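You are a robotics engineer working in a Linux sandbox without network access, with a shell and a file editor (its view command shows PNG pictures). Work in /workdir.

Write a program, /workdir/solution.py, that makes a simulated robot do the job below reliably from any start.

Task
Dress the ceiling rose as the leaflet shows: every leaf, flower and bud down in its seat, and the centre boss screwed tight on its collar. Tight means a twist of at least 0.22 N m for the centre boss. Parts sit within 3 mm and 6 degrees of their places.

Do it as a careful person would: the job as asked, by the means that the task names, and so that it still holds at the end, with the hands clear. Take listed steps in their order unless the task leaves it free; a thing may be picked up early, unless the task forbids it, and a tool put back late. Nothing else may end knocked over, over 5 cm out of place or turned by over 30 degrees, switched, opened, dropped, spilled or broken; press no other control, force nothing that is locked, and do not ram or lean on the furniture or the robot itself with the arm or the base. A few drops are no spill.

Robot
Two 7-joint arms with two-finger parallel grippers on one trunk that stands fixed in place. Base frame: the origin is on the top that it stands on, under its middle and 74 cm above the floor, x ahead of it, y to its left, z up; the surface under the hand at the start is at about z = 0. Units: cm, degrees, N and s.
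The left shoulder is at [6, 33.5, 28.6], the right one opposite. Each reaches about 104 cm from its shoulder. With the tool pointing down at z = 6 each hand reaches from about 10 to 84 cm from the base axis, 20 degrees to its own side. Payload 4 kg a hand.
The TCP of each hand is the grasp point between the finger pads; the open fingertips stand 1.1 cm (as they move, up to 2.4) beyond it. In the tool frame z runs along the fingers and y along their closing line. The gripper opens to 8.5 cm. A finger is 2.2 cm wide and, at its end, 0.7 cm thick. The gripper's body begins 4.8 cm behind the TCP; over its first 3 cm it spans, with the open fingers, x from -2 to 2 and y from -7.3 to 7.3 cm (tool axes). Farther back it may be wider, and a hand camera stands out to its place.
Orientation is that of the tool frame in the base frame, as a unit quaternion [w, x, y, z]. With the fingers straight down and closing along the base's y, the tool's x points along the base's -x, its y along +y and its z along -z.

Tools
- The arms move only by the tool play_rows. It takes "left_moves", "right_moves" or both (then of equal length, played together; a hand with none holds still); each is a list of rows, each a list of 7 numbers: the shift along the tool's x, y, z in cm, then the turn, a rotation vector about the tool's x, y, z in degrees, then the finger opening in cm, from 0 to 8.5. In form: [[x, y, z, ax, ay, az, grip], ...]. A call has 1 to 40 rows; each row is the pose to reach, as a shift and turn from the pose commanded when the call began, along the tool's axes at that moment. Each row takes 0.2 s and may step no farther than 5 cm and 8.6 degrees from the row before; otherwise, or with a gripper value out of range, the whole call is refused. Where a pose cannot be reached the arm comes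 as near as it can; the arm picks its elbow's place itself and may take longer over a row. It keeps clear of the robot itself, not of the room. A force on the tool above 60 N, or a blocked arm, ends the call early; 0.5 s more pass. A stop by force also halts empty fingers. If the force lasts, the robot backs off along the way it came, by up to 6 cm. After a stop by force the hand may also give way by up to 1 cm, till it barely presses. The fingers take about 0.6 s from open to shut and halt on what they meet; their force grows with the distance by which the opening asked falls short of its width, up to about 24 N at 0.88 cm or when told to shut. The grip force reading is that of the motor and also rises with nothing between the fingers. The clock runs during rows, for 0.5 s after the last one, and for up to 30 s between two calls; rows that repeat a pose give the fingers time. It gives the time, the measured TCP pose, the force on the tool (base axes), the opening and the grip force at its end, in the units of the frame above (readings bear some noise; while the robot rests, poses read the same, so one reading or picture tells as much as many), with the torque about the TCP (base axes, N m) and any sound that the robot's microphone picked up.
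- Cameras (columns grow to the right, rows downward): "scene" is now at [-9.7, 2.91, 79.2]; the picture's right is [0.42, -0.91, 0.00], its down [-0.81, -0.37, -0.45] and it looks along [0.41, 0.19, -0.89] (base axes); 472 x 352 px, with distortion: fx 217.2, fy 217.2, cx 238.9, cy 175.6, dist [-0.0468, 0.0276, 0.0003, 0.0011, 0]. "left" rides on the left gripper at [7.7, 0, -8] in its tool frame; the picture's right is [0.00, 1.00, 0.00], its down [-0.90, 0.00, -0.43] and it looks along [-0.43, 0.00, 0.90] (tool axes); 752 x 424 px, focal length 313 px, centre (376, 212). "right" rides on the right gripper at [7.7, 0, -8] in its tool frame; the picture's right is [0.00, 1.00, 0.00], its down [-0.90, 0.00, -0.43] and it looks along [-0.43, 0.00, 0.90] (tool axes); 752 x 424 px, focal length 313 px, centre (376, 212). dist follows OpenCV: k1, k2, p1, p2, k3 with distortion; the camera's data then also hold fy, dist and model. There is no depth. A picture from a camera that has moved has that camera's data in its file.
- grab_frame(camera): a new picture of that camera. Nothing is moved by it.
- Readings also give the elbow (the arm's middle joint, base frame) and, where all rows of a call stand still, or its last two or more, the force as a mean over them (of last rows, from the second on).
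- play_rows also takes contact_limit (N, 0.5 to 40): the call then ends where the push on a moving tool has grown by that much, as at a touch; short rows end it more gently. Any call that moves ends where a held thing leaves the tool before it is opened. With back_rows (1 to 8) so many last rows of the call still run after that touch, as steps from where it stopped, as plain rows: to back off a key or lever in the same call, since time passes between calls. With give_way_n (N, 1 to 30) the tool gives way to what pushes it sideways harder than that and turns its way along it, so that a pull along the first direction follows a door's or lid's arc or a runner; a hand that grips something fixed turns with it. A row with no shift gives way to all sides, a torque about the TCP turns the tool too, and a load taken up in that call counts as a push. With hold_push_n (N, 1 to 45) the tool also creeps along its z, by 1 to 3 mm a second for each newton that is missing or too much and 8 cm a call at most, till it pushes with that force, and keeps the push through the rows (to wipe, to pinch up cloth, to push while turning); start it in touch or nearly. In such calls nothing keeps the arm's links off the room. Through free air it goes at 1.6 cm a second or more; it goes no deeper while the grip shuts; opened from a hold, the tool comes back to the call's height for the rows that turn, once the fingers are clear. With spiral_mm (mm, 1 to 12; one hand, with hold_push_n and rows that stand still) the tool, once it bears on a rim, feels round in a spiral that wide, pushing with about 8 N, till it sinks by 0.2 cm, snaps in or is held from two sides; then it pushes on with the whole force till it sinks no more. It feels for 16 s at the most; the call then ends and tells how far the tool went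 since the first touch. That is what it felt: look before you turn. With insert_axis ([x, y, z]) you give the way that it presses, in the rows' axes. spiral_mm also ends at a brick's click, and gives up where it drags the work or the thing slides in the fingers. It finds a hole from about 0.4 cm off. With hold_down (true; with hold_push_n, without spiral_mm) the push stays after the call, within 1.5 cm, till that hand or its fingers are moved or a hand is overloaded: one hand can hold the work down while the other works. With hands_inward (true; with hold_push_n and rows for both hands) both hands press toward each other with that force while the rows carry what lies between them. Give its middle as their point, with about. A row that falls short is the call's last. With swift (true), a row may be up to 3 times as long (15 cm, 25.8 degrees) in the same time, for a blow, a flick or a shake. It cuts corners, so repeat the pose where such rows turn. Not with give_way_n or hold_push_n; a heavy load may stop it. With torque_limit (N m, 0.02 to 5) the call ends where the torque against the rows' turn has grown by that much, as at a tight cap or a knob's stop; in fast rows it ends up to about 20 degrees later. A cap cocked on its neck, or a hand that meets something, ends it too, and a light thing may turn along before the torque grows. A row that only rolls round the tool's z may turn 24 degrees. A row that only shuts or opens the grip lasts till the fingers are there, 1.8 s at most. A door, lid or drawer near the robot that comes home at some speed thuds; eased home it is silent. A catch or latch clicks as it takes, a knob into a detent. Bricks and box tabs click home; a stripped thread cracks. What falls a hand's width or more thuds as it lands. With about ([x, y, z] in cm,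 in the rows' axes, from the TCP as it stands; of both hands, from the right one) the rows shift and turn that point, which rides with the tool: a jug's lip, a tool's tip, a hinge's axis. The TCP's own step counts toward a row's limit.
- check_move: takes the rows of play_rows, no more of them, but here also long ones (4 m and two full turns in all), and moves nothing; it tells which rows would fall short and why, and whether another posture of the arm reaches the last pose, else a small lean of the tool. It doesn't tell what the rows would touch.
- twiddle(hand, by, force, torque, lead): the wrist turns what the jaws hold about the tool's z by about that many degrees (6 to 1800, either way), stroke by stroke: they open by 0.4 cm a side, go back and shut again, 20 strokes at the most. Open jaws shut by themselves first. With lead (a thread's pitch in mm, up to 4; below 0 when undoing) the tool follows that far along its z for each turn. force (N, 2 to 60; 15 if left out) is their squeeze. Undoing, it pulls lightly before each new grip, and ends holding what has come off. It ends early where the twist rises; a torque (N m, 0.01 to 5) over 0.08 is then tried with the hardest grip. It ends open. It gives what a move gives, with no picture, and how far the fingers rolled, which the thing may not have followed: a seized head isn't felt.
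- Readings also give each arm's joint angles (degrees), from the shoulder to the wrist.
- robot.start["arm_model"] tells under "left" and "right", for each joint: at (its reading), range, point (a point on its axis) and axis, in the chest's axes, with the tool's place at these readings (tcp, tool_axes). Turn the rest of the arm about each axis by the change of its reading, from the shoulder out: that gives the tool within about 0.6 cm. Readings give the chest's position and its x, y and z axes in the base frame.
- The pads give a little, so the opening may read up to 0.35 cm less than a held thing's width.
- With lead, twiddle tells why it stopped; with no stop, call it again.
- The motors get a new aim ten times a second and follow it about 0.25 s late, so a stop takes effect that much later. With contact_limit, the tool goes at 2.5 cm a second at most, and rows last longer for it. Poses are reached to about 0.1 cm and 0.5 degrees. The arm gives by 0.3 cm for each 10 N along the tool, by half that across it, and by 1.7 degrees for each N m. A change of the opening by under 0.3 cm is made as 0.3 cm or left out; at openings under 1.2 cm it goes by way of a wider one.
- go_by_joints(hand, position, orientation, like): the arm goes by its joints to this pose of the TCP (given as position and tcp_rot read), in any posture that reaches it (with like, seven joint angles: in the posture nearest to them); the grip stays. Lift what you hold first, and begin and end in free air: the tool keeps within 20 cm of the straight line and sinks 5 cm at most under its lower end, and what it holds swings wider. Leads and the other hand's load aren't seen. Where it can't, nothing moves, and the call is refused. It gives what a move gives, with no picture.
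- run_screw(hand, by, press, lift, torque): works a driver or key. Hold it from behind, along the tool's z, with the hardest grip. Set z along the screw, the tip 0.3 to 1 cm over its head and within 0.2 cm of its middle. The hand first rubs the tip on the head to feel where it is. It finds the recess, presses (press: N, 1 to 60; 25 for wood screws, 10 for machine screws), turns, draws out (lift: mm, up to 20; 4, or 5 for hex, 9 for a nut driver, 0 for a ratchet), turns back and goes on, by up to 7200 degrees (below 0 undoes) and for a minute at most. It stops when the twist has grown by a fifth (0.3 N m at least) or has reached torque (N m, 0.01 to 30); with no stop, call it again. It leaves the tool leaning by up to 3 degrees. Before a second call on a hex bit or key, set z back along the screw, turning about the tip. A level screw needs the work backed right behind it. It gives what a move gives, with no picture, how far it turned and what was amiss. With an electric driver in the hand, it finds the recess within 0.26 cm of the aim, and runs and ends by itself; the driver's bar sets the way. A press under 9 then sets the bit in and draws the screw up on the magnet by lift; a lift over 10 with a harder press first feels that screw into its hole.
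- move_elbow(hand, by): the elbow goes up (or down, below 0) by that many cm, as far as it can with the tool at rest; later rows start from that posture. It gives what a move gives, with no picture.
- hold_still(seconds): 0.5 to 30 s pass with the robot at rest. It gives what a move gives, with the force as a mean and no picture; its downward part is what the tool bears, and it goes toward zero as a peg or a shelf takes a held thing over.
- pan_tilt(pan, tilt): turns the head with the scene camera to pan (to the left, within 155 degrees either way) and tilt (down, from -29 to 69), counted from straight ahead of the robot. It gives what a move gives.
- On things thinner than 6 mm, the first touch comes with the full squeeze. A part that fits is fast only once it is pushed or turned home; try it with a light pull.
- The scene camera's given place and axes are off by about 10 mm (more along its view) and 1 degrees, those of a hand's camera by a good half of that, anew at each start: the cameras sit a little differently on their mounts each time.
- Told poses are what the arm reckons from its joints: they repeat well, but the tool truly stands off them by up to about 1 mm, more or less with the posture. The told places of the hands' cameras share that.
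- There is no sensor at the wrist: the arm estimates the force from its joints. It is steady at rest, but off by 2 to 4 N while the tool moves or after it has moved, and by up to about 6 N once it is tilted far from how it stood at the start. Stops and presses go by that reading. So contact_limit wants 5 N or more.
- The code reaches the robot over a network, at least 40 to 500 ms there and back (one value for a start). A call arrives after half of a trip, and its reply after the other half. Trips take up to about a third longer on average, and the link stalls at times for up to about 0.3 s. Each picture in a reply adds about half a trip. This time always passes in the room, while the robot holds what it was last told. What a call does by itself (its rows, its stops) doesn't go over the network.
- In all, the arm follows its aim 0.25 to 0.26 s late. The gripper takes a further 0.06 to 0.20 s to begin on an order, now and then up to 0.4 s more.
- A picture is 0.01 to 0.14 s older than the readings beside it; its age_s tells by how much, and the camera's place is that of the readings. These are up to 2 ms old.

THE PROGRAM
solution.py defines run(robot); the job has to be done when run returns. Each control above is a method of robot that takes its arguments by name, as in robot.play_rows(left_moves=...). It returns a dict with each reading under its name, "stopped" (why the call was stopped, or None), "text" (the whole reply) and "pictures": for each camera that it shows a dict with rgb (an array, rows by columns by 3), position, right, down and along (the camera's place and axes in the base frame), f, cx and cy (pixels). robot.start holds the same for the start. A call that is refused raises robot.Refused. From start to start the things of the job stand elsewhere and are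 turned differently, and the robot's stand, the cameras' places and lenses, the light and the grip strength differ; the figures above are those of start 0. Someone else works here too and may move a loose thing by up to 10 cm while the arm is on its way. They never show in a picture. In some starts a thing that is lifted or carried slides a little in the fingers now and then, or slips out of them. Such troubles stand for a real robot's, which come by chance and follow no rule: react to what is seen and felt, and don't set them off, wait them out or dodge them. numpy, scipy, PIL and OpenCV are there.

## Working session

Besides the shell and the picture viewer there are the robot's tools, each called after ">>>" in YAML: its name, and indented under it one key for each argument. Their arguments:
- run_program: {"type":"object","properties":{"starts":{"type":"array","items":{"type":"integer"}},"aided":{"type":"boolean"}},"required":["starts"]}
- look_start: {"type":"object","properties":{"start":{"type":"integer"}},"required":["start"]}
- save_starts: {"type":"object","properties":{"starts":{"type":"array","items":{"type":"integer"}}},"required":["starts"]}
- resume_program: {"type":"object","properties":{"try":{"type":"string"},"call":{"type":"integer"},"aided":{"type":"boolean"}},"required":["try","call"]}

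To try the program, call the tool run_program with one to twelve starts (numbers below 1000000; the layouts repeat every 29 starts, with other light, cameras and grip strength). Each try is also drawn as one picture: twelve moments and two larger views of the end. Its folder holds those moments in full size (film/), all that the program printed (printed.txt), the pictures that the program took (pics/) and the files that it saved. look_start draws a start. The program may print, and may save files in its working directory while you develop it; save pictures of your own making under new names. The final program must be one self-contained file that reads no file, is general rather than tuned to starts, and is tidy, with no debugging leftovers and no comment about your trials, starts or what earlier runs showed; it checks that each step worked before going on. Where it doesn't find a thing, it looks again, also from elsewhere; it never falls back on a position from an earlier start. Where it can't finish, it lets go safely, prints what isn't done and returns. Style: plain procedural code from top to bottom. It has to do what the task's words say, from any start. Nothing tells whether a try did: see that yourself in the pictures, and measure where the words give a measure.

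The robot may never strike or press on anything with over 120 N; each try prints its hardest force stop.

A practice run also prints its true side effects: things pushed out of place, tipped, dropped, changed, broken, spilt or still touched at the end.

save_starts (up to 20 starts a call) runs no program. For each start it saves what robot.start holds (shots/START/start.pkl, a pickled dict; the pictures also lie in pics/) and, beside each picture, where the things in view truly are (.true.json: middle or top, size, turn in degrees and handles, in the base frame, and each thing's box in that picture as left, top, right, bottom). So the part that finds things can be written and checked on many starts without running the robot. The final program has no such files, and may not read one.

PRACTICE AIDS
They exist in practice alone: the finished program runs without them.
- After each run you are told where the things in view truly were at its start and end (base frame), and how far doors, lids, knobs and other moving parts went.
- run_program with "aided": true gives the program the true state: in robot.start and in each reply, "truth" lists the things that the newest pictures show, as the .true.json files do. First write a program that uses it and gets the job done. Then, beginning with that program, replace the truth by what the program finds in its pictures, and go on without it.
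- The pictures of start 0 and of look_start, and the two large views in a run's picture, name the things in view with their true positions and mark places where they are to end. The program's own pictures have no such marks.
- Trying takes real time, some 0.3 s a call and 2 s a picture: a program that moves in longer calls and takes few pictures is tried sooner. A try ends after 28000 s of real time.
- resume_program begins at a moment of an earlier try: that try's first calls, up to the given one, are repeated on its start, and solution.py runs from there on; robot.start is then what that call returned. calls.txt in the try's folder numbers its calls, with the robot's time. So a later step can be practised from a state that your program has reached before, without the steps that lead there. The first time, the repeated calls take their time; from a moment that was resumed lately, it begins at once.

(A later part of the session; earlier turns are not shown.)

```bash
cd /workdir && sed -n 1,420p solution.py
```

```text
"""Dress the ceiling rose in the leaflet's order: collar, boss, buds, leaves, flowers.

Lengths are in cm and angles in degrees. A pose is a 4 x 4 matrix in the base frame.
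"""
from types import SimpleNamespace

import cv2
import numpy as np
from scipy.ndimage import gaussian_filter, gaussian_filter1d, map_coordinates
from scipy.optimize import least_squares
from scipy.spatial import Delaunay
from scipy.spatial.transform import Rotation

HANDS = ("left", "right")
SHOULDER = {"left": np.array([6, 33, 28.57]), "right": np.array([6, -33, 28.57])}
JOINT_SIGN = {"left": np.array([-1, 1, 1, 1, 1, 1, 1]), "right": np.array([1, 1, -1, 1, -1, 1, -1])}
JOINT_HIGH = np.array([170, 120, 170, 145, 168, 113, 166])
JOINT_LOW = np.array([-170, -120, -170, -145, -168, 10, -166])  # the wrist is never straightened
LEG = np.array([14, 12, 20, 16, 25, 25, 50])  # how far each joint may turn in one leg of a route
UPPER_ARM, FOREARM, WRIST_TO_TCP = 42.08, 31.44, 30.95
# Posts (x, y, radius, top) round the arms' bases and round the mast: its foot, its plate and its leaning bar.
STAND = np.array([(6, 33, 5.5, 36), (6, -33, 5.5, 36), (0, 0, 5.2, 3.6), (0, 0, 3.7, 9), (5.2, 0, 2.9, 10.6), (-4.5, 0, 2.9, 10.6),
                  (-8.3, 0, 3, 12)] + [(-2.5 * k, 0, 2.3, 17 + 11 * k) for k in range(7)])
OPEN = 8.5
HIGH = 34.0  # a TCP height that clears everything on the table

ROSE_RADIUS, PLATE_HALF, PLATE_TOP, FLOOR, RIM_TOP, STUD_TOP = 14.0, 15.0, 0.6, 2.6, 3.0, 4.8
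SEAT_RING = {"bud": (6.4, 0), "leaf": (9.0, 30), "flower": (11.0, 0)}  # radius, first angle
HEIGHT = {"collar": 1.4, "boss": 5.0, "bud": 2.6, "leaf": 2.0, "flower": 2.0}
RIM_HALF_WIDTH = 0.1
IN_SEAT, OUT_OF_SEAT = 0.27, 0.45  # how far from its place a picture may show a part
ROSE_TO_WALL = 44.0
PITCH, THREAD = 1.4, 1400  # the boss's thread: its pitch (mm) and about how far it turns
TWISTS = 3 * [0.32] + 2 * [0.28] + 6 * [0.25]  # N m asked for in turn: less, but still tight, if the pads slip
LEAFLET_HALF_WIDTH, LEAFLET_DEPTH, LEAFLET_HEIGHT = 21.1, 14.0, 26.3  # a tent: half its width, foot to ridge, ridge

ORDER = ("collar", "boss", "bud", "leaf", "flower")
WIDTH = {"collar": 5.6, "boss": 3.55, "bud": 1.8, "leaf": 4.0, "flower": 3.4}
LEAF_LENGTH, LEAF_ASKEW = 7.6, 4.7  # a leaf from end to end, and across at 35 degrees
ASTRAY = -1  # in place of a part's quarter turns: it lies on the rose or leans on something
TEETERING = 0.62  # the quarter turns from which a flower falls back on its foot
# Where the pads meet a standing part (x, z), and how high the fingertips stay over its foot.
PINCH = {"collar": (0, 0.7, 0.3), "boss": (0, 2.0, 1.1), "bud": (0, 0.85, 0.55), "leaf": (0.62, 0.85, 0.55),
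         "flower": (0, 0.85, 0.55)}


class Unfinished(Exception):
    """The job cannot be carried on."""


class Dropped(Exception):
    """The part has left the fingers."""


# ---------------------------------------------------------------- geometry

def shift(x=0.0, y=0.0, z=0.0):
    pose = np.eye(4)
    pose[:3, 3] = x, y, z
    return pose


def turn(x=0.0, y=0.0, z=0.0):
    pose = np.eye(4)
    pose[:3, :3] = cv2.Rodrigues(np.radians([x, y, z]))[0]
    return pose


def offset(six):
    return shift(*six[:3]) @ turn(*six[3:6])


def six_of(pose):
    return np.r_[pose[:3, 3], Rotation.from_matrix(pose[:3, :3]).as_rotvec(degrees=True)]


def between(a, b):
    """Pose b as seen from pose a."""
    return np.linalg.solve(a, b)


def apply(pose, points):
    return np.asarray(points) @ pose[:3, :3].T + pose[:3, 3]


def bearing(vector):
    return np.degrees(np.arctan2(vector[1], vector[0]))


def ring(radius, count):
    angles = np.arange(count) * 2 * np.pi / count
    return radius * np.c_[np.cos(angles), np.sin(angles)]


def mirrored(half):
    return np.r_[half, np.array(half)[::-1] * [1, -1]]


def level(points, z):
    return np.c_[points, np.broadcast_to(z, len(points))]


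def apart(a, b):
    """Distance of two poses along the table."""
    return np.hypot(*(a[:2, 3] - b[:2, 3]))


def lean(pose):
    """Angle between a pose's z axis and straight up."""
    return np.degrees(np.arccos(np.clip(pose[2, 2], -1, 1)))


def flat(pose, z):
    """The pose set level at height z."""
    return shift(*pose[:2, 3], z) @ turn(z=bearing(pose[:, 0]))


def tool_down(yaw, pitch=0.0):
    """Fingers down and the camera looking toward yaw; a positive pitch swings the fingers that way."""
    return turn(z=yaw) @ turn(y=180 - pitch)


def lathe(*profile):
    return np.concatenate([level(ring(radius, 24), z) for radius, z in profile])


# Each part stands on z = 0 of its own frame; a leaf's tip points along x. The boss's brass foot is left out.
LEAF = mirrored([(-3.8, 0.49), (-1.63, 1.5), (0.62, 2.0), (2.21, 1.61), (3.8, 0.27)])
SHAPE = {"collar": lathe((2.81, 0), (2.81, 0.95), (2.69, 1.21), (1.5, 1.4)),
         "boss": lathe((1.3, 0.75), (1.54, 0.96), (1.81, 1.6), (1.81, 2.35), (1.73, 3.1), (1.36, 3.74), (0.3, 4.7)),
         "bud": lathe((0.9, 0), (0.92, 1.11), (0.74, 1.77), (0.6, 2.09), (0.21, 2.47)),
         "leaf": np.r_[level(1.012 * LEAF, 0), level(1.012 * LEAF, 1.1), level([(-1.6, 0), (0.6, 0), (2.2, 0), (3.85, 0)], (1.8, 2, 1.8, 1.35))],
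         "flower": lathe((1.7, 0), (1.71, 1.07), (1.56, 1.44), (0.3, 2))}
RIM = {"bud": ring(1.235, 10), "flower": ring(2.02, 12),
       "leaf": mirrored([(-4.06, 0.69), (-1.69, 1.77), (0.53, 2.28), (2.3, 1.84), (4.04, 0.39)])}


# ---------------------------------------------------------------- the arms' shape and reach

def forward(hand, joints):
    """The tool's pose and the elbow's place at these joint angles."""
    q = joints
    upper = shift(*SHOULDER[hand]) @ turn(z=q[0]) @ turn(y=q[1]) @ turn(z=q[2]) @ shift(z=UPPER_ARM)
    wrist = upper @ turn(y=q[3]) @ shift(z=FOREARM) @ turn(z=q[4]) @ turn(y=q[5]) @ turn(z=q[6] + 180)
    return wrist @ shift(z=WRIST_TO_TCP), upper[:3, 3]


def wrist_from_shoulder(hand, pose):
    return pose[:3, 3] - WRIST_TO_TCP * pose[:3, 2] - SHOULDER[hand]


def in_reach(hand, pose):
    wrist = wrist_from_shoulder(hand, pose)
    return 25.3 < np.linalg.norm(wrist) < 72.6 and np.hypot(*wrist[:2]) > 12


def posture(hand, pose):
    """Joint angles that reach the pose with the elbow straight up, or None."""
    if not in_reach(hand, pose):
        return None
    wrist = wrist_from_shoulder(hand, pose)
    span = np.linalg.norm(wrist)
    bend = np.degrees(np.arccos((span**2 - UPPER_ARM**2 - FOREARM**2) / (2 * UPPER_ARM * FOREARM)))
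    rise = np.degrees(np.arccos((span**2 + UPPER_ARM**2 - FOREARM**2) / (2 * UPPER_ARM * span)))
    arm = [bearing(wrist), np.degrees(np.arccos(wrist[2] / span)) - rise, 0, bend]
    rest = between(turn(z=arm[0]) @ turn(y=arm[1] + bend), pose)
    joints = np.r_[arm, bearing(rest[:, 2]), lean(rest), bearing([rest[2, 0], -rest[2, 1]])]
    return joints if joint_room(joints) > 0 else None


def joint_room(joints):
    return np.minimum(JOINT_HIGH - joints, joints - JOINT_LOW).min()


def fingertip(width):
    """How far the fingertips stand beyond the TCP at this opening."""
    return 5.7 * np.sqrt(1 - (width / 11.4 - 0.091) ** 2) - 3.23


def finger_balls(width):
    """Balls (x, y, z, radius) in the tool's frame that fill the two fingers."""
    tip, inner = fingertip(width), width / 2
    one = [(x, inner + 0.35, tip - 0.35, 0.35) for x in (-0.75, 0, 0.75)]
    one += [(x, inner + 0.65, tip - back, 0.65) for x in (-0.45, 0.45) for back in (1.35, 2.2, 3.1)]
    one += [(0, inner + 1.2, tip - 4.2, 1.3), (0, inner + 1.9, tip - 5.6, 1.8), (0, 5.2, -6.3, 2.1)]
    return np.r_[one, np.array(one) * [1, -1, 1, 1]]


def hand_balls(width):
    """The same for fingers, palm, cameras and wrist."""
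    body = [(0, 2, -6.9, 2.1), (0, -2, -6.9, 2.1), (0, 0, -12, 3.9), (-3.9, 0, -10, 2), (4.6, 0, -10.5, 2),
            (8.2, 0, -9.8, 2.3), (5.9, 2.7, -15.5, 2.5), (5.9, -2.7, -15.5, 2.5)]
    return np.r_[finger_balls(width), body, [(0, 0, -back, 4.8) for back in (17, 22, 27, 32)]]


def balls_at(pose, balls):
    return np.c_[apply(pose, balls[:, :3]), balls[:, 3]]


def arm_balls(hand, pose, joints, balls):
    """The hand's balls at this pose together with those of the arm."""
    wrist, elbow = apply(pose, [0, 0, -WRIST_TO_TCP]), forward(hand, joints)[1]
    links = np.r_[np.linspace(wrist, elbow, 6)[1:], np.linspace(elbow, SHOULDER[hand], 7)[1:4]]
    return np.r_[balls_at(pose, balls), level(links, 4.8)]


def spacing(balls, posts):
    """How far each ball is beside and above each post (x, y, radius, top)."""
    beside = np.hypot(balls[:, None, 0] - posts[:, 0], balls[:, None, 1] - posts[:, 1])
    return beside - balls[:, 3:] - posts[:, 2], balls[:, 2:3] - balls[:, 3:] - posts[:, 3]


def clearance(balls, posts):
    return np.maximum(*spacing(balls, posts)).min(initial=np.inf)


def lift_needed(balls, posts, aside, over):
    """How far the balls must rise to be so far over each post that they are not so far aside of."""
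    beside, above = spacing(balls, posts)
    return max(0.0, over - np.where(beside < aside, above, np.inf).min())


def park_pose(hand):
    side = np.sign(SHOULDER[hand][1])
    return shift(*SHOULDER[hand][:2], HIGH + 3) @ turn(z=75 * side) @ shift(32) @ tool_down(180)


def robot_posts(hand):
    """The mast, both arms' bases, and the other arm where it is parked."""
    other = HANDS[hand == "left"]
    parked = np.linspace(SHOULDER[other][:2], park_pose(other)[:2, 3], 5)
    return np.r_[STAND, [(x, y, 6, 75) for x, y in parked]]


# ---------------------------------------------------------------- pictures

def make_shot(picture, mount, hand_in_view):
    """A picture with its camera's corrected pose, and the pixels that the hand's balls leave free."""
    rgb, focal, centre = picture["rgb"], picture["f"], np.array([picture["cx"], picture["cy"]])
    if "dist" in picture:
        lens = np.array([[focal, 0, centre[0]], [0, picture["fy"], centre[1]], [0, 0, 1]])
        rgb = cv2.undistort(np.ascontiguousarray(rgb), lens, np.array(picture["dist"], float))
    told = shift(*picture["position"])
    told[:3, :3] = Rotation.from_matrix(np.c_[picture["right"], picture["down"], picture["along"]]).as_matrix()
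    red, green, blue = cv2.split(cv2.GaussianBlur(rgb.astype(np.float32), (0, 0), 0.6) + 3)
    tint = cv2.GaussianBlur(blue, (0, 0), 0.8) / cv2.GaussianBlur(red, (0, 0), 0.8)
    white = np.log((red + green + blue) / 3 * np.minimum(tint / 0.7, 1) ** 2 + 2)
    shot = SimpleNamespace(told=told, pose=told @ mount, focal=focal, centre=centre - 0.5, red=red, tint=tint,
                           white=white, pale=2 * np.log(tint.clip(0.45, 0.8)), free=np.ones(red.shape, np.uint8))
    for *place, radius in hand_in_view:
        depth = apply(np.linalg.inv(shot.pose), place)[2]
        if depth > 2:
            pixel = project(shot, np.array(place)).round().astype(int)
            cv2.circle(shot.free, pixel.tolist(), int(focal * (1.15 * radius + 0.2) / depth), 0, -1)
    return shot


def whiteness(shot, z):
    """The image that best tells a part at this height from its ground: on the rose, colour alone does."""
    return shot.pale if z > PLATE_TOP else shot.white


def project(shot, points):
    local = (points - shot.pose[:3, 3]) @ shot.pose[:3, :3]
    return shot.centre + shot.focal * local[..., :2] / np.maximum(local[..., 2:], 0.05)


def back_project(shot, pixels, z):
    """Where the rays through these pixels meet the level z."""
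    rays = level((np.reshape(pixels, (-1, 2)) - shot.centre) / shot.focal, 1) @ shot.pose[:3, :3].T
    return shot.pose[:3, 3] + rays * (z - shot.pose[2, 3]) / np.minimum(rays[:, 2:], -0.02)


def sample(image, pixels):
    """The image's values at these pixels, 0 outside it."""
    return map_coordinates(image, [pixels[..., 1], pixels[..., 0]], np.float32, order=1)


def in_view(shot, pixels):
    return sample(shot.free, pixels) > 0.99


def floor_grid(middle, half, step, z):
    along = np.arange(-half, half + step / 2, step)
    return np.stack(np.broadcast_arrays(middle[0] + along[:, None], middle[1] + along, z), -1)


def peaks(scores):
    """Place of each row's greatest score, to a fraction of a column, and that score (0 at a row's end)."""
    best = scores.argmax(1)
    inner = np.clip(best, 1, scores.shape[1] - 2)
    before, top, after = (scores[np.arange(len(scores)), inner + k] for k in (-1, 0, 1))
    fraction = (before - after) / np.minimum(2 * (before - 2 * top + after), -1e-9)
    return inner + np.clip(fraction, -0.5, 0.5), np.where(best == inner, top, 0)


def mark_misses(shot, pose, marks):
    """Marks are (points of a model, directions in the picture, pixels): how many pixels each is off."""
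    points, normals, pixels = marks
    return ((project(shot, apply(pose, points)) - pixels) * normals).sum(1)


def solve(misses, first, slack, noise):
    """The numbers that leave the least misses, each held to zero within about its slack."""
    slack = np.array(slack, float)

    def residuals(scaled):
        miss = misses((scaled - 1) * slack) / noise
        return np.r_[miss / (1 + (miss / 2) ** 2) ** 0.25, 2 * (scaled - 1)]
    return (least_squares(residuals, first / slack + 1, method="lm", ftol=1e-4, diff_step=1e-4).x - 1) * slack


# ---------------------------------------------------------------- the rose

def seat_poses(kind):
    """The places of one kind of part, in the frame of the rose."""
    if kind in ("collar", "boss"):
        return [shift(z=FLOOR + (kind == "boss") * HEIGHT["collar"])]
    radius, first = SEAT_RING[kind]
    return [turn(z=first + 60 * k) @ shift(radius, 0, FLOOR) for k in range(6)]


def rim_pieces():
    """Both ends of short straight pieces along the middle of every rim's top, and each piece's seat number."""
    pieces, owners = [], []
    for number, (kind, seat) in enumerate((kind, seat) for kind in RIM for seat in seat_poses(kind)):
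        points = apply(seat, level(RIM[kind], RIM_TOP - FLOOR))
        for a, b in zip(points, np.roll(points, -1, 0)):
            cuts = np.linspace(a, b, 2 + int(np.linalg.norm(b - a) / 1.3))
            pieces += zip(cuts[:-1], cuts[1:])
            owners += [number] * (len(cuts) - 1)
    return np.array(pieces), np.array(owners)


def ochre(shot):
    return ((shot.tint < 0.62) & (shot.red > 40) & (shot.free > 0)).astype(np.float32)


def find_disc(shot, middle, half):
    """The middle of the ochre disc, or None."""
    grid = floor_grid(middle, half + 17, 0.5, FLOOR)
    radius = np.linalg.norm(floor_grid((0, 0), 17, 0.5, 0), axis=2)
    inside, around = radius < ROSE_RADIUS, (radius > 15) & (radius < 17)
    kernel = (inside - 2.0 * around) / inside.sum()
    score = cv2.filter2D(sample(ochre(shot), project(shot, grid)), -1, kernel, borderType=cv2.BORDER_CONSTANT)
    return grid.reshape(-1, 3)[score.argmax(), :2] if score.max() > 0.45 else None


def find_rims(shot, middle):
    """A first pose of the rose, from the dark lines that the rims draw."""
    grid = floor_grid(middle, 17, 0.2, RIM_TOP - 0.2)
    pixels = project(shot, grid)
    light = np.log(sample(shot.red, pixels) + 5)
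    usable = cv2.erode(sample(ochre(shot), pixels), np.ones((5, 5)))
    dark = (cv2.GaussianBlur(light, (0, 0), 2.5) - cv2.GaussianBlur(light, (0, 0), 1)) * usable
    found = []
    for yaw in range(-30, 30, 2):
        drawing = np.zeros((141, 141), np.float32)
        cv2.polylines(drawing, (apply(turn(z=yaw), rim_pieces()[0])[..., 1::-1] / 0.2 + 70.5).astype(np.int32), False, 1)
        match = cv2.matchTemplate(dark, cv2.GaussianBlur(drawing, (0, 0), 1), cv2.TM_CCORR)
        _, score, _, (column, row) = cv2.minMaxLoc(match)
        found.append((score, *grid[row + 70, column + 70, :2], yaw))
    _, x, y, yaw = max(found)
    return shift(x, y) @ turn(z=yaw)


def rim_shading(offsets, slant):
    """How the brightness runs across a rim: its top, the wall that faces the camera, the shade at its foot."""
    wall = slant[:, None] * (RIM_TOP - FLOOR)
    before, behind = offsets - RIM_HALF_WIDTH, -offsets - RIM_HALF_WIDTH
    floor = -0.24 * np.exp(-np.where(offsets > 0, before - wall, behind + wall).clip(0) / 0.3)
    on_wall = -0.2 - 0.28 * before / (wall + 0.05)
    return np.where(np.abs(offsets) < RIM_HALF_WIDTH, 0, np.where((before > 0) & (before < wall), on_wall, floor))


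def rim_marks(shot, rose, reach):
    """Where the rims lie in the picture. Over a wide reach all pieces of a seat decide together."""
    step, span, steps = 0.025, 24, round(reach / 0.025)
    pieces, owners = rim_pieces()
    along, middle = pieces[:, 1] - pieces[:, 0], pieces.mean(1)
    across = np.cross(along, [0, 0, 1]) / np.linalg.norm(along, axis=1, keepdims=True)
    sight = between(rose, shot.pose)[:3, 3] - middle
    slant = (sight * across).sum(1) / sight[:, 2]
    across *= np.where(slant < 0, -1, 1)[:, None]
    spots = middle[:, None] + along[:, None] * np.linspace(-0.3, 0.3, 7)[:, None]
    offsets = np.arange(-span - steps, span + steps + 1) * step
    pixels = project(shot, apply(rose, spots[:, :, None] + across[:, None, None] * offsets[:, None]))
    seen = gaussian_filter1d(np.log(sample(shot.red, pixels).mean(1) + 5), 1, order=1, mode="nearest").clip(-0.1, 0.1)
    fine = rim_shading(np.arange(-5 * span, 5 * span + 1) * step / 5, np.abs(slant))
    wanted = gaussian_filter1d(fine, 10, order=1, mode="nearest")[:, ::5]
    wanted /= np.linalg.norm(wanted, axis=1, keepdims=True)
    scores = np.einsum("pok,pk->po", np.lib.stride_tricks.sliding_window_view(seen, 2 * span + 1, 1), wanted)
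    clear = sample(ochre(shot), pixels[:, :, steps + 10:-steps - 10]).mean((1, 2)) > 0.8
    place, strength = peaks(scores)
    if reach > 0.15:
        moves = floor_grid((0, 0), 0.7 * reach, 2 * step, 0).reshape(-1, 3)
        for members in ((owners == number) & clear for number in np.unique(owners)):
            columns = (across[members] @ moves.T / step + steps).round().astype(int)
            votes = np.take_along_axis(scores[members], columns, 1).sum(0)
            place[members], strength[members] = columns[:, votes.argmax()], votes.max() / (members.sum() + 6)
    good = clear & (strength > 0.025)
    ends = project(shot, apply(rose, pieces[good]))
    normals = (ends[:, 1] - ends[:, 0])[:, ::-1] * [1, -1]
    found = middle + across * ((place - steps) * step)[:, None]
    return middle[good], normals / np.linalg.norm(normals, axis=1, keepdims=True), project(shot, apply(rose, found[good]))


def fit_rose(shot, rose, slack, reaches):
    """The rose's pose as this one picture shows it, and the marks that agree with it."""
    change = np.zeros(6)
    for reach in reaches:
        marks = rim_marks(shot, rose @ offset(change), reach)
        change = solve(lambda six: mark_misses(shot, rose @ offset(six), marks), change, slack, 0.3 + 3 * reach)
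    agree = np.abs(mark_misses(shot, rose @ offset(change), marks)) < 1.5
    return rose @ offset(change), tuple(column[agree] for column in marks)


def fit_mount(shots, marks, rose):
    """The camera's true seat on the hand and the rose's pose, from views of the rose all round."""
    def misses(numbers):
```

```bash
cd /workdir && sed -n 420,860p solution.py
```

```text
    def misses(numbers):
        for shot in shots:
            shot.pose = shot.told @ offset(numbers)
        pose = rose @ shift(*numbers[6:8]) @ turn(*numbers[8:])
        return np.concatenate([mark_misses(shot, pose, seen) for shot, seen in zip(shots, marks)])
    numbers = solve(misses, np.zeros(11), (1.5, 1.5, 1.5, 1.2, 1.2, 1.2, 5, 5, 0.1, 0.1, 5), 1.0)
    return offset(numbers), rose @ shift(*numbers[6:8]) @ turn(z=numbers[10])


# ---------------------------------------------------------------- the loose parts

def resting(kind, turns):
    """How a part rests after so many quarter turns about y: on its foot, on its side or on its face."""
    if turns == 0:
        return np.eye(4)
    angle = 168 if (kind, turns) == ("flower", 2) else 90 * turns  # a flower's dome rocks over
    pose = turn(y=angle) @ turn(z=90) @ shift(z=-HEIGHT[kind] / 2)
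    return shift(z=-apply(pose, SHAPE[kind])[:, 2].min()) @ pose


def shapes(kind, turns):
    """The shapes that a part may show when it rests in this way."""
    points = apply(resting(kind, turns), SHAPE[kind])
    if kind != "leaf" or turns == 2:
        return [points]
    if turns == 0:  # a wall in the shade is as dark as the table
        return [points, points[points[:, 2] > 0.5]]
    rocked = shift(z=1.82) @ turn(x=12.5) @ shift(z=-WIDTH["leaf"] / 2)  # onto a flat of its edge
    return [apply(rocked, points) * [1, side, 1] for side in (1, -1)]


def new_part(kind, place, turns=0, shape=0):
    """A part whose pose is place @ rest: place is level, rest is the way it stands or lies there."""
    return SimpleNamespace(kind=kind, place=place, turns=turns, rest=resting(kind, turns), points=shapes(kind, turns)[shape],
                           score=0.0, misfit=1.0)


def moved_to(part, place, turns):
    """The part at another place, resting after so many quarter turns."""
    return SimpleNamespace(**{**vars(part), "place": place}) if turns == part.turns else new_part(part.kind, place, turns)


def is_round(part):
    return part.kind != "leaf" and part.turns == 0


def outline(shot, pose, points, count=60):
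    """Points along the outline of a convex model in the picture, with outward directions and pixels."""
    pixels = project(shot, apply(pose, points))
    corners = cv2.convexHull(pixels.astype(np.float32), returnPoints=False)[:, 0]
    corners = np.r_[corners, corners[0]]
    edges = np.diff(pixels[corners], axis=0)
    lengths = np.linalg.norm(edges, axis=1) + 1e-9
    run = np.interp((np.arange(count) + 0.5) / count * lengths.sum(), np.r_[0, lengths.cumsum()], np.arange(len(corners)))
    edge, share = run.astype(int), run[:, None] % 1
    spots = points[corners[edge]] * (1 - share) + points[corners[edge + 1]] * share
    return spots, edges[edge, ::-1] * [1, -1] / lengths[edge, None], project(shot, apply(pose, spots))


def pixels_per_cm(shot, pose):
    return shot.focal / max(2.0, between(shot.pose, pose)[2, 3])


def outline_marks(shot, pose, points, reach):
    """Where the white ends, within reach cm of the model's outline."""
    spots, normals, pixels = outline(shot, pose, points)
    half = 1.5 + reach * pixels_per_cm(shot, pose)
    offsets = np.arange(-half, half + 0.01, 0.5)
    lines = pixels[:, None] + normals[:, None] * offsets[:, None]
    white = whiteness(shot, pose[2, 3])
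    across = np.stack([sample(white, lines + k * normals[:, None, ::-1] * [1, -1]) for k in (-1, 0, 1)]).mean(0)
    fall = -gaussian_filter1d(np.exp(0.5 * (across - across.mean())), 1.5, order=1, mode="nearest") * 4
    place, strength = peaks(np.where(fall > 0, fall, 0) * (1 + 0.3 * offsets / half))
    good = (strength > 0.06) & in_view(shot, lines).all(1)
    return spots[good], normals[good], (pixels + normals * (0.5 * place - half)[:, None])[good]


def contrast(shot, pose, points):
    """How well a white thing on darker ground fills this outline (0 to 1), and the share of it in view."""
    _, normals, pixels = outline(shot, pose, points)
    step = normals * (1.2 + 0.12 * pixels_per_cm(shot, pose))
    seen = in_view(shot, pixels - step) & in_view(shot, pixels + step)
    white = whiteness(shot, pose[2, 3])
    drop = sample(white, pixels - step) - sample(white, pixels + step)
    return (drop[seen] / 0.6).clip(-0.3, 1).sum() / max(1, seen.sum()), seen.mean()


def brass_seen(shot, part):
    """How much of the boss's foot shows as brass (0 to 1)."""
    pixels = project(shot, apply(part.place @ part.rest, lathe((1.1, 0.1), (1.1, 0.4))))
    return min(1, 5 * (sample(shot.tint, pixels) < 0.55)[in_view(shot, pixels)].sum() / len(pixels))


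def rate_part(shots, part):
    scores = []
    for shot in shots:
        score, share = contrast(shot, part.place, part.points)
        if part.kind == "boss" and part.turns == 1:
            score += 0.25 * brass_seen(shot, part) - 0.15
        if share > 0.6:
            scores.append(score - 0.3 * (1 - share))
    part.score = np.mean(sorted(scores)[-3:]) if scores else 0.0


def fit_part(shots, part, reaches):
    """Move the part over its level till its outline lies on the edges in these pictures."""
    for reach in reaches:
        marks = [outline_marks(shot, part.place, part.points, reach) for shot in shots]

        def moved(numbers):
            return part.place @ shift(*numbers[:2]) @ turn(z=numbers[2])

        def misses(numbers):
            pose = moved(numbers)
            return np.concatenate([mark_misses(shot, pose, seen) for shot, seen in zip(shots, marks)])
        part.place = moved(solve(misses, np.zeros(3), (2, 2, 0.01 if is_round(part) else 30), 0.7))
    rate_part(shots, part)
    gaps = np.concatenate([mark_misses(shot, part.place, outline_marks(shot, part.place, part.points, 0.4))
                           / pixels_per_cm(shot, part.place) for shot in shots])
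    part.misfit = np.abs(gaps).mean() if len(gaps) > 8 else 1.0


def merit(part):
    """How well a fitted part explains its pictures; one that has toppled must do so more clearly."""
    return part.score - 5 * part.misfit - 0.06 * (part.turns > 0)


def recognise(shots, part):
    """Of all the ways in which this part may rest about here, the one that the pictures bear out best."""
    first = new_part(part.kind, part.place, part.turns)
    fit_part(shots, first, (0.7, 0.4, 0.2, 0.15))
    others = []
    for turns in range(3 if part.kind in ("leaf", "flower") else 2):
        for shape in range(len(shapes(part.kind, turns))):
            options = [new_part(part.kind, first.place @ turn(z=spin), turns, shape) for spin in range(0, 360, 30)]
            options = options[:1] if is_round(options[0]) else options
            for option in options:
                fit_part(shots, option, (0.9, 0.6))
            others += sorted(options, key=merit)[-2:]
    for other in others:
        fit_part(shots, other, (0.5, 0.3, 0.2, 0.15))
    clear = [other for other in others if other.turns == first.turns or other.score > 0.85 or first.score < 0.5]
    best = max(clear, key=merit)
    return best if merit(best) > merit(first) + 0.06 else first


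def white_patches(shot):
    """Middle, direction, length and width of each white patch that might be a part on the table."""
    z = 1.3
    step = min(0.25, 0.008 * (shot.pose[2, 3] - z))
    grid = floor_grid(shot.pose[:2, 3] + shot.pose[:2, 2] * 0.5 * shot.pose[2, 3], 1.3 * (shot.pose[2, 3] - z), step, z)
    pixels = project(shot, grid)
    seen = in_view(shot, pixels)
    white = cv2.GaussianBlur(sample(shot.white, pixels), (0, 0), 0.15 / step)
    window = np.ones((int(7 / step) | 1,) * 2, np.uint8)
    above = (white - cv2.dilate(cv2.erode(np.where(cv2.erode(np.uint8(seen), window[:9, :9]), white, 9), window), window)) * seen
    patches = []
    for threshold in (0.7, 0.95, 1.2):
        for contour in cv2.findContours(np.uint8(above > threshold), cv2.RETR_EXTERNAL, cv2.CHAIN_APPROX_SIMPLE)[0]:
            m = cv2.moments(contour)
            if 1 < m["m00"] * step**2 < 45:
                spread, axes = np.linalg.eigh(np.array([[m["mu02"], m["mu11"]], [m["mu11"], m["mu20"]]]) / m["m00"])
                middle = grid[0, 0, :2] + step * np.array([m["m01"], m["m10"]]) / m["m00"]
                patches.append((middle, bearing(axes[:, 1]), *(4 * step * np.sqrt(spread[::-1].clip(0)))))
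    return patches


def guesses(shot):
    """The parts that the white patches on the table might be."""
    for middle, yaw, length, width in white_patches(shot):
        place = shift(*middle) @ turn(z=yaw)
        if width < 2.6 and length < 4:
            yield new_part("bud", place)
        if 2.2 < width < 4.5 and length < 5.5:
            yield from (new_part("flower", place), new_part("boss", place))
        if 4.5 < width and length < 7.5:
            yield new_part("collar", place)
        if 2.5 < width < 5.3 and 5.3 < length < 9:
            yield from (new_part("leaf", place @ turn(z=flip)) for flip in (0, 180))
        if 2.8 < width < 4.8 and 3.4 < length < 6.3:
            options = [new_part("boss", place @ turn(z=spin), 1) for spin in range(0, 360, 30)]
            yield max(options, key=lambda part: brass_seen(shot, part) + contrast(shot, part.place, part.points)[0])


def alike(a, b):
    """Whether two parts are the same in kind, in the way they rest and in direction, and nearly in place."""
    turned = abs(bearing(between(a.place, b.place)[:, 0])) > 30 and not is_round(a)
    return (a.kind, a.turns) == (b.kind, b.turns) and apart(a.place, b.place) < 0.7 and not turned


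def with_best(known, tried, least):
    """The known parts and the best of the tried ones that stand clear of them."""
    parts = list(known)
    for part in sorted(tried, key=merit, reverse=True):
        if part.score > least and all(apart(part.place, other.place) > 2.8 for other in parts):
            parts.append(part)
    return parts


def find_parts(shots, shows, known):
    """Parts besides the known ones; shows(shot, place) tells whether a picture shows that place on the table."""
    tried = []
    for part in (part for shot in shots for part in guesses(shot) if shows(shot, part.place)):
        if not any(alike(part, other) for other in tried) and all(apart(part.place, other.place) > 1.5 for other in known):
            fit_part([shot for shot in shots if shows(shot, part.place)], part, (0.7, 0.4, 0.2))
            tried.append(part)
    return with_best(known, tried, 0.7)


def find_toppled(shots, shows, known, kinds):
    """Parts of these kinds, resting in any way, that suit the white patches besides the known parts."""
    tried, taken = [], [part.place for part in known]
    for shot in shots if kinds else []:
        for middle, yaw, length, _ in white_patches(shot):
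            place = shift(*middle) @ turn(z=yaw)
            if length < 9 and shows(shot, place) and all(apart(place, other) > 1.5 for other in taken):
                taken.append(place)
                tried += [recognise([view for view in shots if shows(view, place)], new_part(kind, place)) for kind in kinds]
    return [part for part in tried if part.score > 0.75]


def filled(points, step):
    """Grid points inside the convex body that these points span."""
    grid = np.mgrid[tuple(slice(low + step / 2, high, step) for low, high in zip(points.min(0), points.max(0)))].reshape(3, -1).T
    return grid[Delaunay(points).find_simplex(grid) >= 0]


def part_posts(part):
    """Posts (x, y, radius, top) that enclose the part."""
    if part.turns == ASTRAY:
        posts = [(x, y, 0.6, z + 0.4) for x, y, z in filled(part.points, 0.7)]
    elif part.turns:
        x, y, top = np.abs(part.points).max(0)
        radius = min(x, y)
        posts = [(k * (x - 0.8 * radius) * (x > y + 0.1), k * (y - 0.8 * radius) * (y > x + 0.1), radius, top) for k in (-1, 0, 1)]
    elif part.kind == "leaf":
        posts = [(-3.1, 0, 0.85, 1.6), (-1.5, 0, 1.55, 2), (0.6, 0, 2, 2), (2.2, 0, 1.6, 1.9)]
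    else:
        posts = [(0, 0, WIDTH[part.kind] / 2, 0.8 * HEIGHT[part.kind]), (0, 0, WIDTH[part.kind] / 4, HEIGHT[part.kind])]
    posts = np.array(posts, float)
    return np.c_[apply(part.place, level(posts[:, :2], 0))[:, :2], posts[:, 2], posts[:, 3] + part.place[2, 3]]


def part_balls(part):
    """Balls, in the frame of the part's place, that cover its underside."""
    return level(cv2.convexHull(part.points[:, :2].astype(np.float32))[::2, 0], 0.3) @ np.eye(3, 4) + [0, 0, 0, 0.3]


# ---------------------------------------------------------------- parts gone astray

def silhouette(shot, bodies):
    """The pixels that these convex bodies cover."""
    mask = np.zeros(shot.red.shape, np.float32)
    for points in bodies:
        if apply(np.linalg.inv(shot.pose), points)[:, 2].min() > 2:
            cv2.fillConvexPoly(mask, cv2.convexHull(project(shot, points).round().astype(np.int32)), 1)
    return mask


def unexplained(shot, rose, bodies):
    """For each pixel, how much it speaks for (up to 1) or against plaster that belongs to none of these bodies."""
    disc = silhouette(shot, [apply(rose, lathe((ROSE_RADIUS, PLATE_TOP), (ROSE_RADIUS, FLOOR)))])
    plate = silhouette(shot, [apply(rose @ turn(z=45), level(ring(PLATE_HALF * 1.43, 4), PLATE_TOP))])
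    grey = (shot.tint > 0.7) & (shot.free > 0) & (disc == 0)
    plaster = (shot.tint / np.median(shot.tint[grey]) - 0.76) / 0.1
    for zone, margin in (((plate > 0) & (disc == 0), 0.35), (plate + disc == 0, 0.6)):
        if (zone & grey).any():
            plaster[zone] = (shot.white[zone] - np.percentile(shot.white[zone & grey], 40) - margin) / 0.3
    explained = cv2.dilate(silhouette(shot, bodies), np.ones((5, 5)))
    return shot.free * plaster.clip(-1, 1) * np.where(plaster > 0, 1 - 0.85 * explained, 1 + disc)


def stray_spots(shots, votes, middle, half):
    """The spots round this middle where the pictures agree on unexplained plaster, the likeliest first."""
    grid = np.stack([floor_grid(middle, half, 0.5, z) for z in np.arange(1, 7, 0.5)], 2)
    pixels = [project(shot, grid) for shot in shots]
    views = np.sum([in_view(shot, seen) for shot, seen in zip(shots, pixels)], 0)
    field = gaussian_filter((np.sum(list(map(sample, votes, pixels)), 0) / np.maximum(views, 2)).clip(0), 1.2)
    while field.max() > 0.27:
        spot = grid.reshape(-1, 3)[field.argmax()]
        field[np.linalg.norm((grid - spot)[..., :2], axis=3) < 5] = 0
        yield spot


def covered(shot, vote, points):
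    """The sum of the votes in a convex body's outline, and the outline's area, both in pixels."""
    hull = cv2.convexHull(np.int32(16 * project(shot, points).clip(0, np.array(vote.shape[::-1]) - 1)))[:, 0]
    (left, top), (right, bottom) = hull.min(0) // 16, hull.max(0) // 16 + 1
    mask = cv2.fillConvexPoly(np.zeros((bottom - top, right - left), np.float32), hull - np.int32([16 * left, 16 * top]), 1, shift=4)
    return (mask * vote[top:bottom, left:right]).sum(), mask.sum()


def fit_stray(kind, shots, votes, posts, spot, random):
    """How much a part of this kind can explain about this spot without sinking into a post, and that part."""
    body = filled(SHAPE[kind], 0.15)
    corners, probes = SHAPE[kind] - body.mean(0), random.choice(body, 100, replace=False) - body.mean(0)
    posts = np.r_[posts[spacing(level([spot], 8), posts)[0][0] < 0], [(0, 0, 300, 0)]]

    def rated(pose):
        gain, area = np.sum([covered(shot, vote, apply(pose, corners)) for shot, vote in zip(shots, votes)], 0)
        sunk = (np.maximum(*spacing(level(apply(pose, probes), 0.2), posts)).min(1) < 0).mean()
        return gain - area * (0.7 * sunk + 0.01 * pose[2, 3]), gain / area, pose
    best = [rated(shift(*random.normal(spot, 0.7)) @ turn(*random.uniform(-180, 180, 3))) for _ in range(400)]
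    for spread in np.geomspace(0.7, 0.05, 90):
        best = sorted(best, key=lambda option: -option[0])[:max(12, int(0.88 * len(best)))]
        best = [max(old, rated(old[2] @ offset(random.normal(0, spread * np.repeat((0.6, 25), 3)))), key=lambda option: option[0])
                for old in best]
    gain, score, pose = best[0]
    place = shift(*pose[:2, 3], apply(pose, corners)[:, 2].min())
    return gain, SimpleNamespace(kind=kind, place=place, turns=ASTRAY, rest=np.eye(4),
                                 points=apply(between(place, pose), corners), score=score, misfit=1.0)


# ---------------------------------------------------------------- the leaflet and other things that stay

def least_white(shots, grid):
    """For each spot of the table, how much whiter than the table it is in the picture that shows it darkest."""
    layers = []
    for shot in shots:
        pixels = project(shot, grid)
        seen = in_view(shot, pixels) & (np.linalg.norm(grid - shot.pose[:3, 3], axis=2) < 1.7 * shot.pose[2, 3])
        white = sample(shot.white, pixels)
        layers.append(np.where(seen, white - np.percentile(white[seen], 25), np.inf))
    return np.nan_to_num(np.min(layers, 0), posinf=0).astype(np.float32)


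def find_leaflet(white, grid):
    """The middle of the leaflet's lower edge, with x pointing to its back, or None."""
    spots, found = floor_grid((0, 0), 25, 0.5, 0), []
    for yaw in range(-40, 41):
        x, y, _ = np.moveaxis(apply(turn(z=-yaw), spots), 2, 0)
        inside = (x > 0) & (x < 1.5) & (np.abs(y) < LEAFLET_HALF_WIDTH)
        outside = (np.abs(x + 0.25) < 1.75) & (np.abs(y) < LEAFLET_HALF_WIDTH + 3) & ~inside
        score = cv2.filter2D(white.clip(0, 1), -1, inside / inside.sum() - outside / outside.sum())
        found.append((score.max(), *grid.reshape(-1, 3)[score.argmax(), :2], yaw))
    score, x, y, yaw = max(found)
    return shift(x, y) @ turn(z=yaw) if score > 0.45 else None


def leaflet_posts(leaflet):
    posts = []
    for x, radius in ((0.7, 1), (2.2, 1.2), (4, 1.5), (6.2, 1.8), (9, 2.2), (13, 3), (18, 4), (24, 4)):
        side = LEAFLET_HALF_WIDTH + 1 - radius
        top = min(LEAFLET_HEIGHT, 1 + x * LEAFLET_HEIGHT / LEAFLET_DEPTH)
        posts += [(*apply(leaflet, (x, y, 0))[:2], radius, top) for y in np.linspace(-side, side, int(1.4 * side / radius) + 2)]
    return np.array(posts)


def decor_posts(white, grid):
    """Posts on white things that are larger than any part."""
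    solid = cv2.morphologyEx(np.uint8(white > 0.85), cv2.MORPH_CLOSE, np.ones((3, 3)))
    solid = cv2.morphologyEx(solid, cv2.MORPH_OPEN, cv2.getStructuringElement(cv2.MORPH_ELLIPSE, (15, 15)))
    spots = grid[::4, ::4][solid[::4, ::4] > 0]
    return np.c_[spots[:, :2], np.full(len(spots), 2.0), np.full(len(spots), 4.5)]


def wall_posts(middle):
    """The wall behind the table, as one very wide post."""
    return np.array([(middle[0] + ROSE_TO_WALL + 5000, middle[1], 5000, 300)])


def rose_posts(rose):
    """The disc with its rims, the stud and the plate's corners."""
    posts = [(0, 0, ROSE_RADIUS, FLOOR), (0, 0, 0.4, STUD_TOP)] + [(x, y, 4.5, RIM_TOP) for x, y in ring(9.5, 24)]
    for quarter in range(4):
        edge = apply(turn(z=90 * quarter), level([(PLATE_HALF - 1.3, y) for y in np.linspace(-13.7, 13.7, 15)], 0))
        posts += [(x, y, 1.5, PLATE_TOP) for x, y, _ in edge]
    posts = np.array(posts)
    return np.c_[apply(rose, level(posts[:, :2], 0))[:, :2], posts[:, 2:]]


# ---------------------------------------------------------------- moving

def call(job, control, **arguments):
    """Run one of the robot's controls. True if it ran to its end."""
    job.reading = getattr(job.robot, control)(**arguments)
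    if job.held is not None and (stopped_by(job, "left the tool") or opening(job, job.held.hand) < job.held.least):
        raise Dropped
    return not job.reading["stopped"] and not any("out of reach" in key for key in job.reading)


def stopped_by(job, words):
    return words in (job.reading["stopped"] or "")


def tool_pose(job, hand):
    w, x, y, z = job.reading[hand + "_tcp_rot"]
    pose = shift(*job.reading[hand + "_position"])
    pose[:3, :3] = Rotation.from_quat([x, y, z, w]).as_matrix()
    return pose


def joint_angles(job, hand):
    return np.array(job.reading[hand + "_joint angles"]) * JOINT_SIGN[hand]


def opening(job, hand):
    return job.reading[hand + "_width"]


def play(job, hand, steps, **options):
    rows = [[*map(float, step), float(job.grip[hand])] for step in steps]
    return call(job, "play_rows", **{hand + "_moves": rows}, **options)


def set_grip(job, hand, width):
    job.grip[hand] = min(width, OPEN)
    play(job, hand, np.zeros((3, 6)))


def slide(job, hand, goal, pace=3.0, **options):
    """Move the tool straight to the goal, pace cm a row. True if it got there unhindered."""
    step = six_of(between(tool_pose(job, hand), goal))
    count = int(min(38, 1 + max(np.linalg.norm(step[:3]) / pace, np.linalg.norm(step[3:]) / 8)))
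    return play(job, hand, [step * min(1, row / count) for row in range(1, count + 3)], **options)


def home_in(job, hand, goal):
    """Slide to the goal and take out what the arm falls short by."""
    for _ in range(4):
        if not slide(job, hand, goal, pace=2.0):
            return False
        if apart(tool_pose(job, hand), goal) < 0.035:
            break
    return True


def route(hand, here, there, balls, posts, aside):
    """Stops (pose, joints) from here to there, each only as high as the things on the way ask for; or None."""
    (start, first), (goal, last) = here, there
    legs = int(1 + np.abs((last - first) / LEG).max())
    misses = [end[:3, 3] - forward(hand, q)[0][:3, 3] for end, q in ((start, first), (goal, last))]
    samples, lifts = [], []
    for t in np.linspace(0, 1, 6 * legs + 1):
        joints = first + (last - first) * t
        pose = shift(*(misses[0] * (1 - t) + misses[1] * t)) @ forward(hand, joints)[0]
        pose[2, 3] = start[2, 3] * (1 - t) + goal[2, 3] * t
        samples.append((pose, joints))
        lifts.append(lift_needed(arm_balls(hand, pose, joints, balls), posts, aside, 1.2))
        if lifts[-1] > 22 or pose[2, 3] + lifts[-1] > HIGH + 12:
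            return None
```

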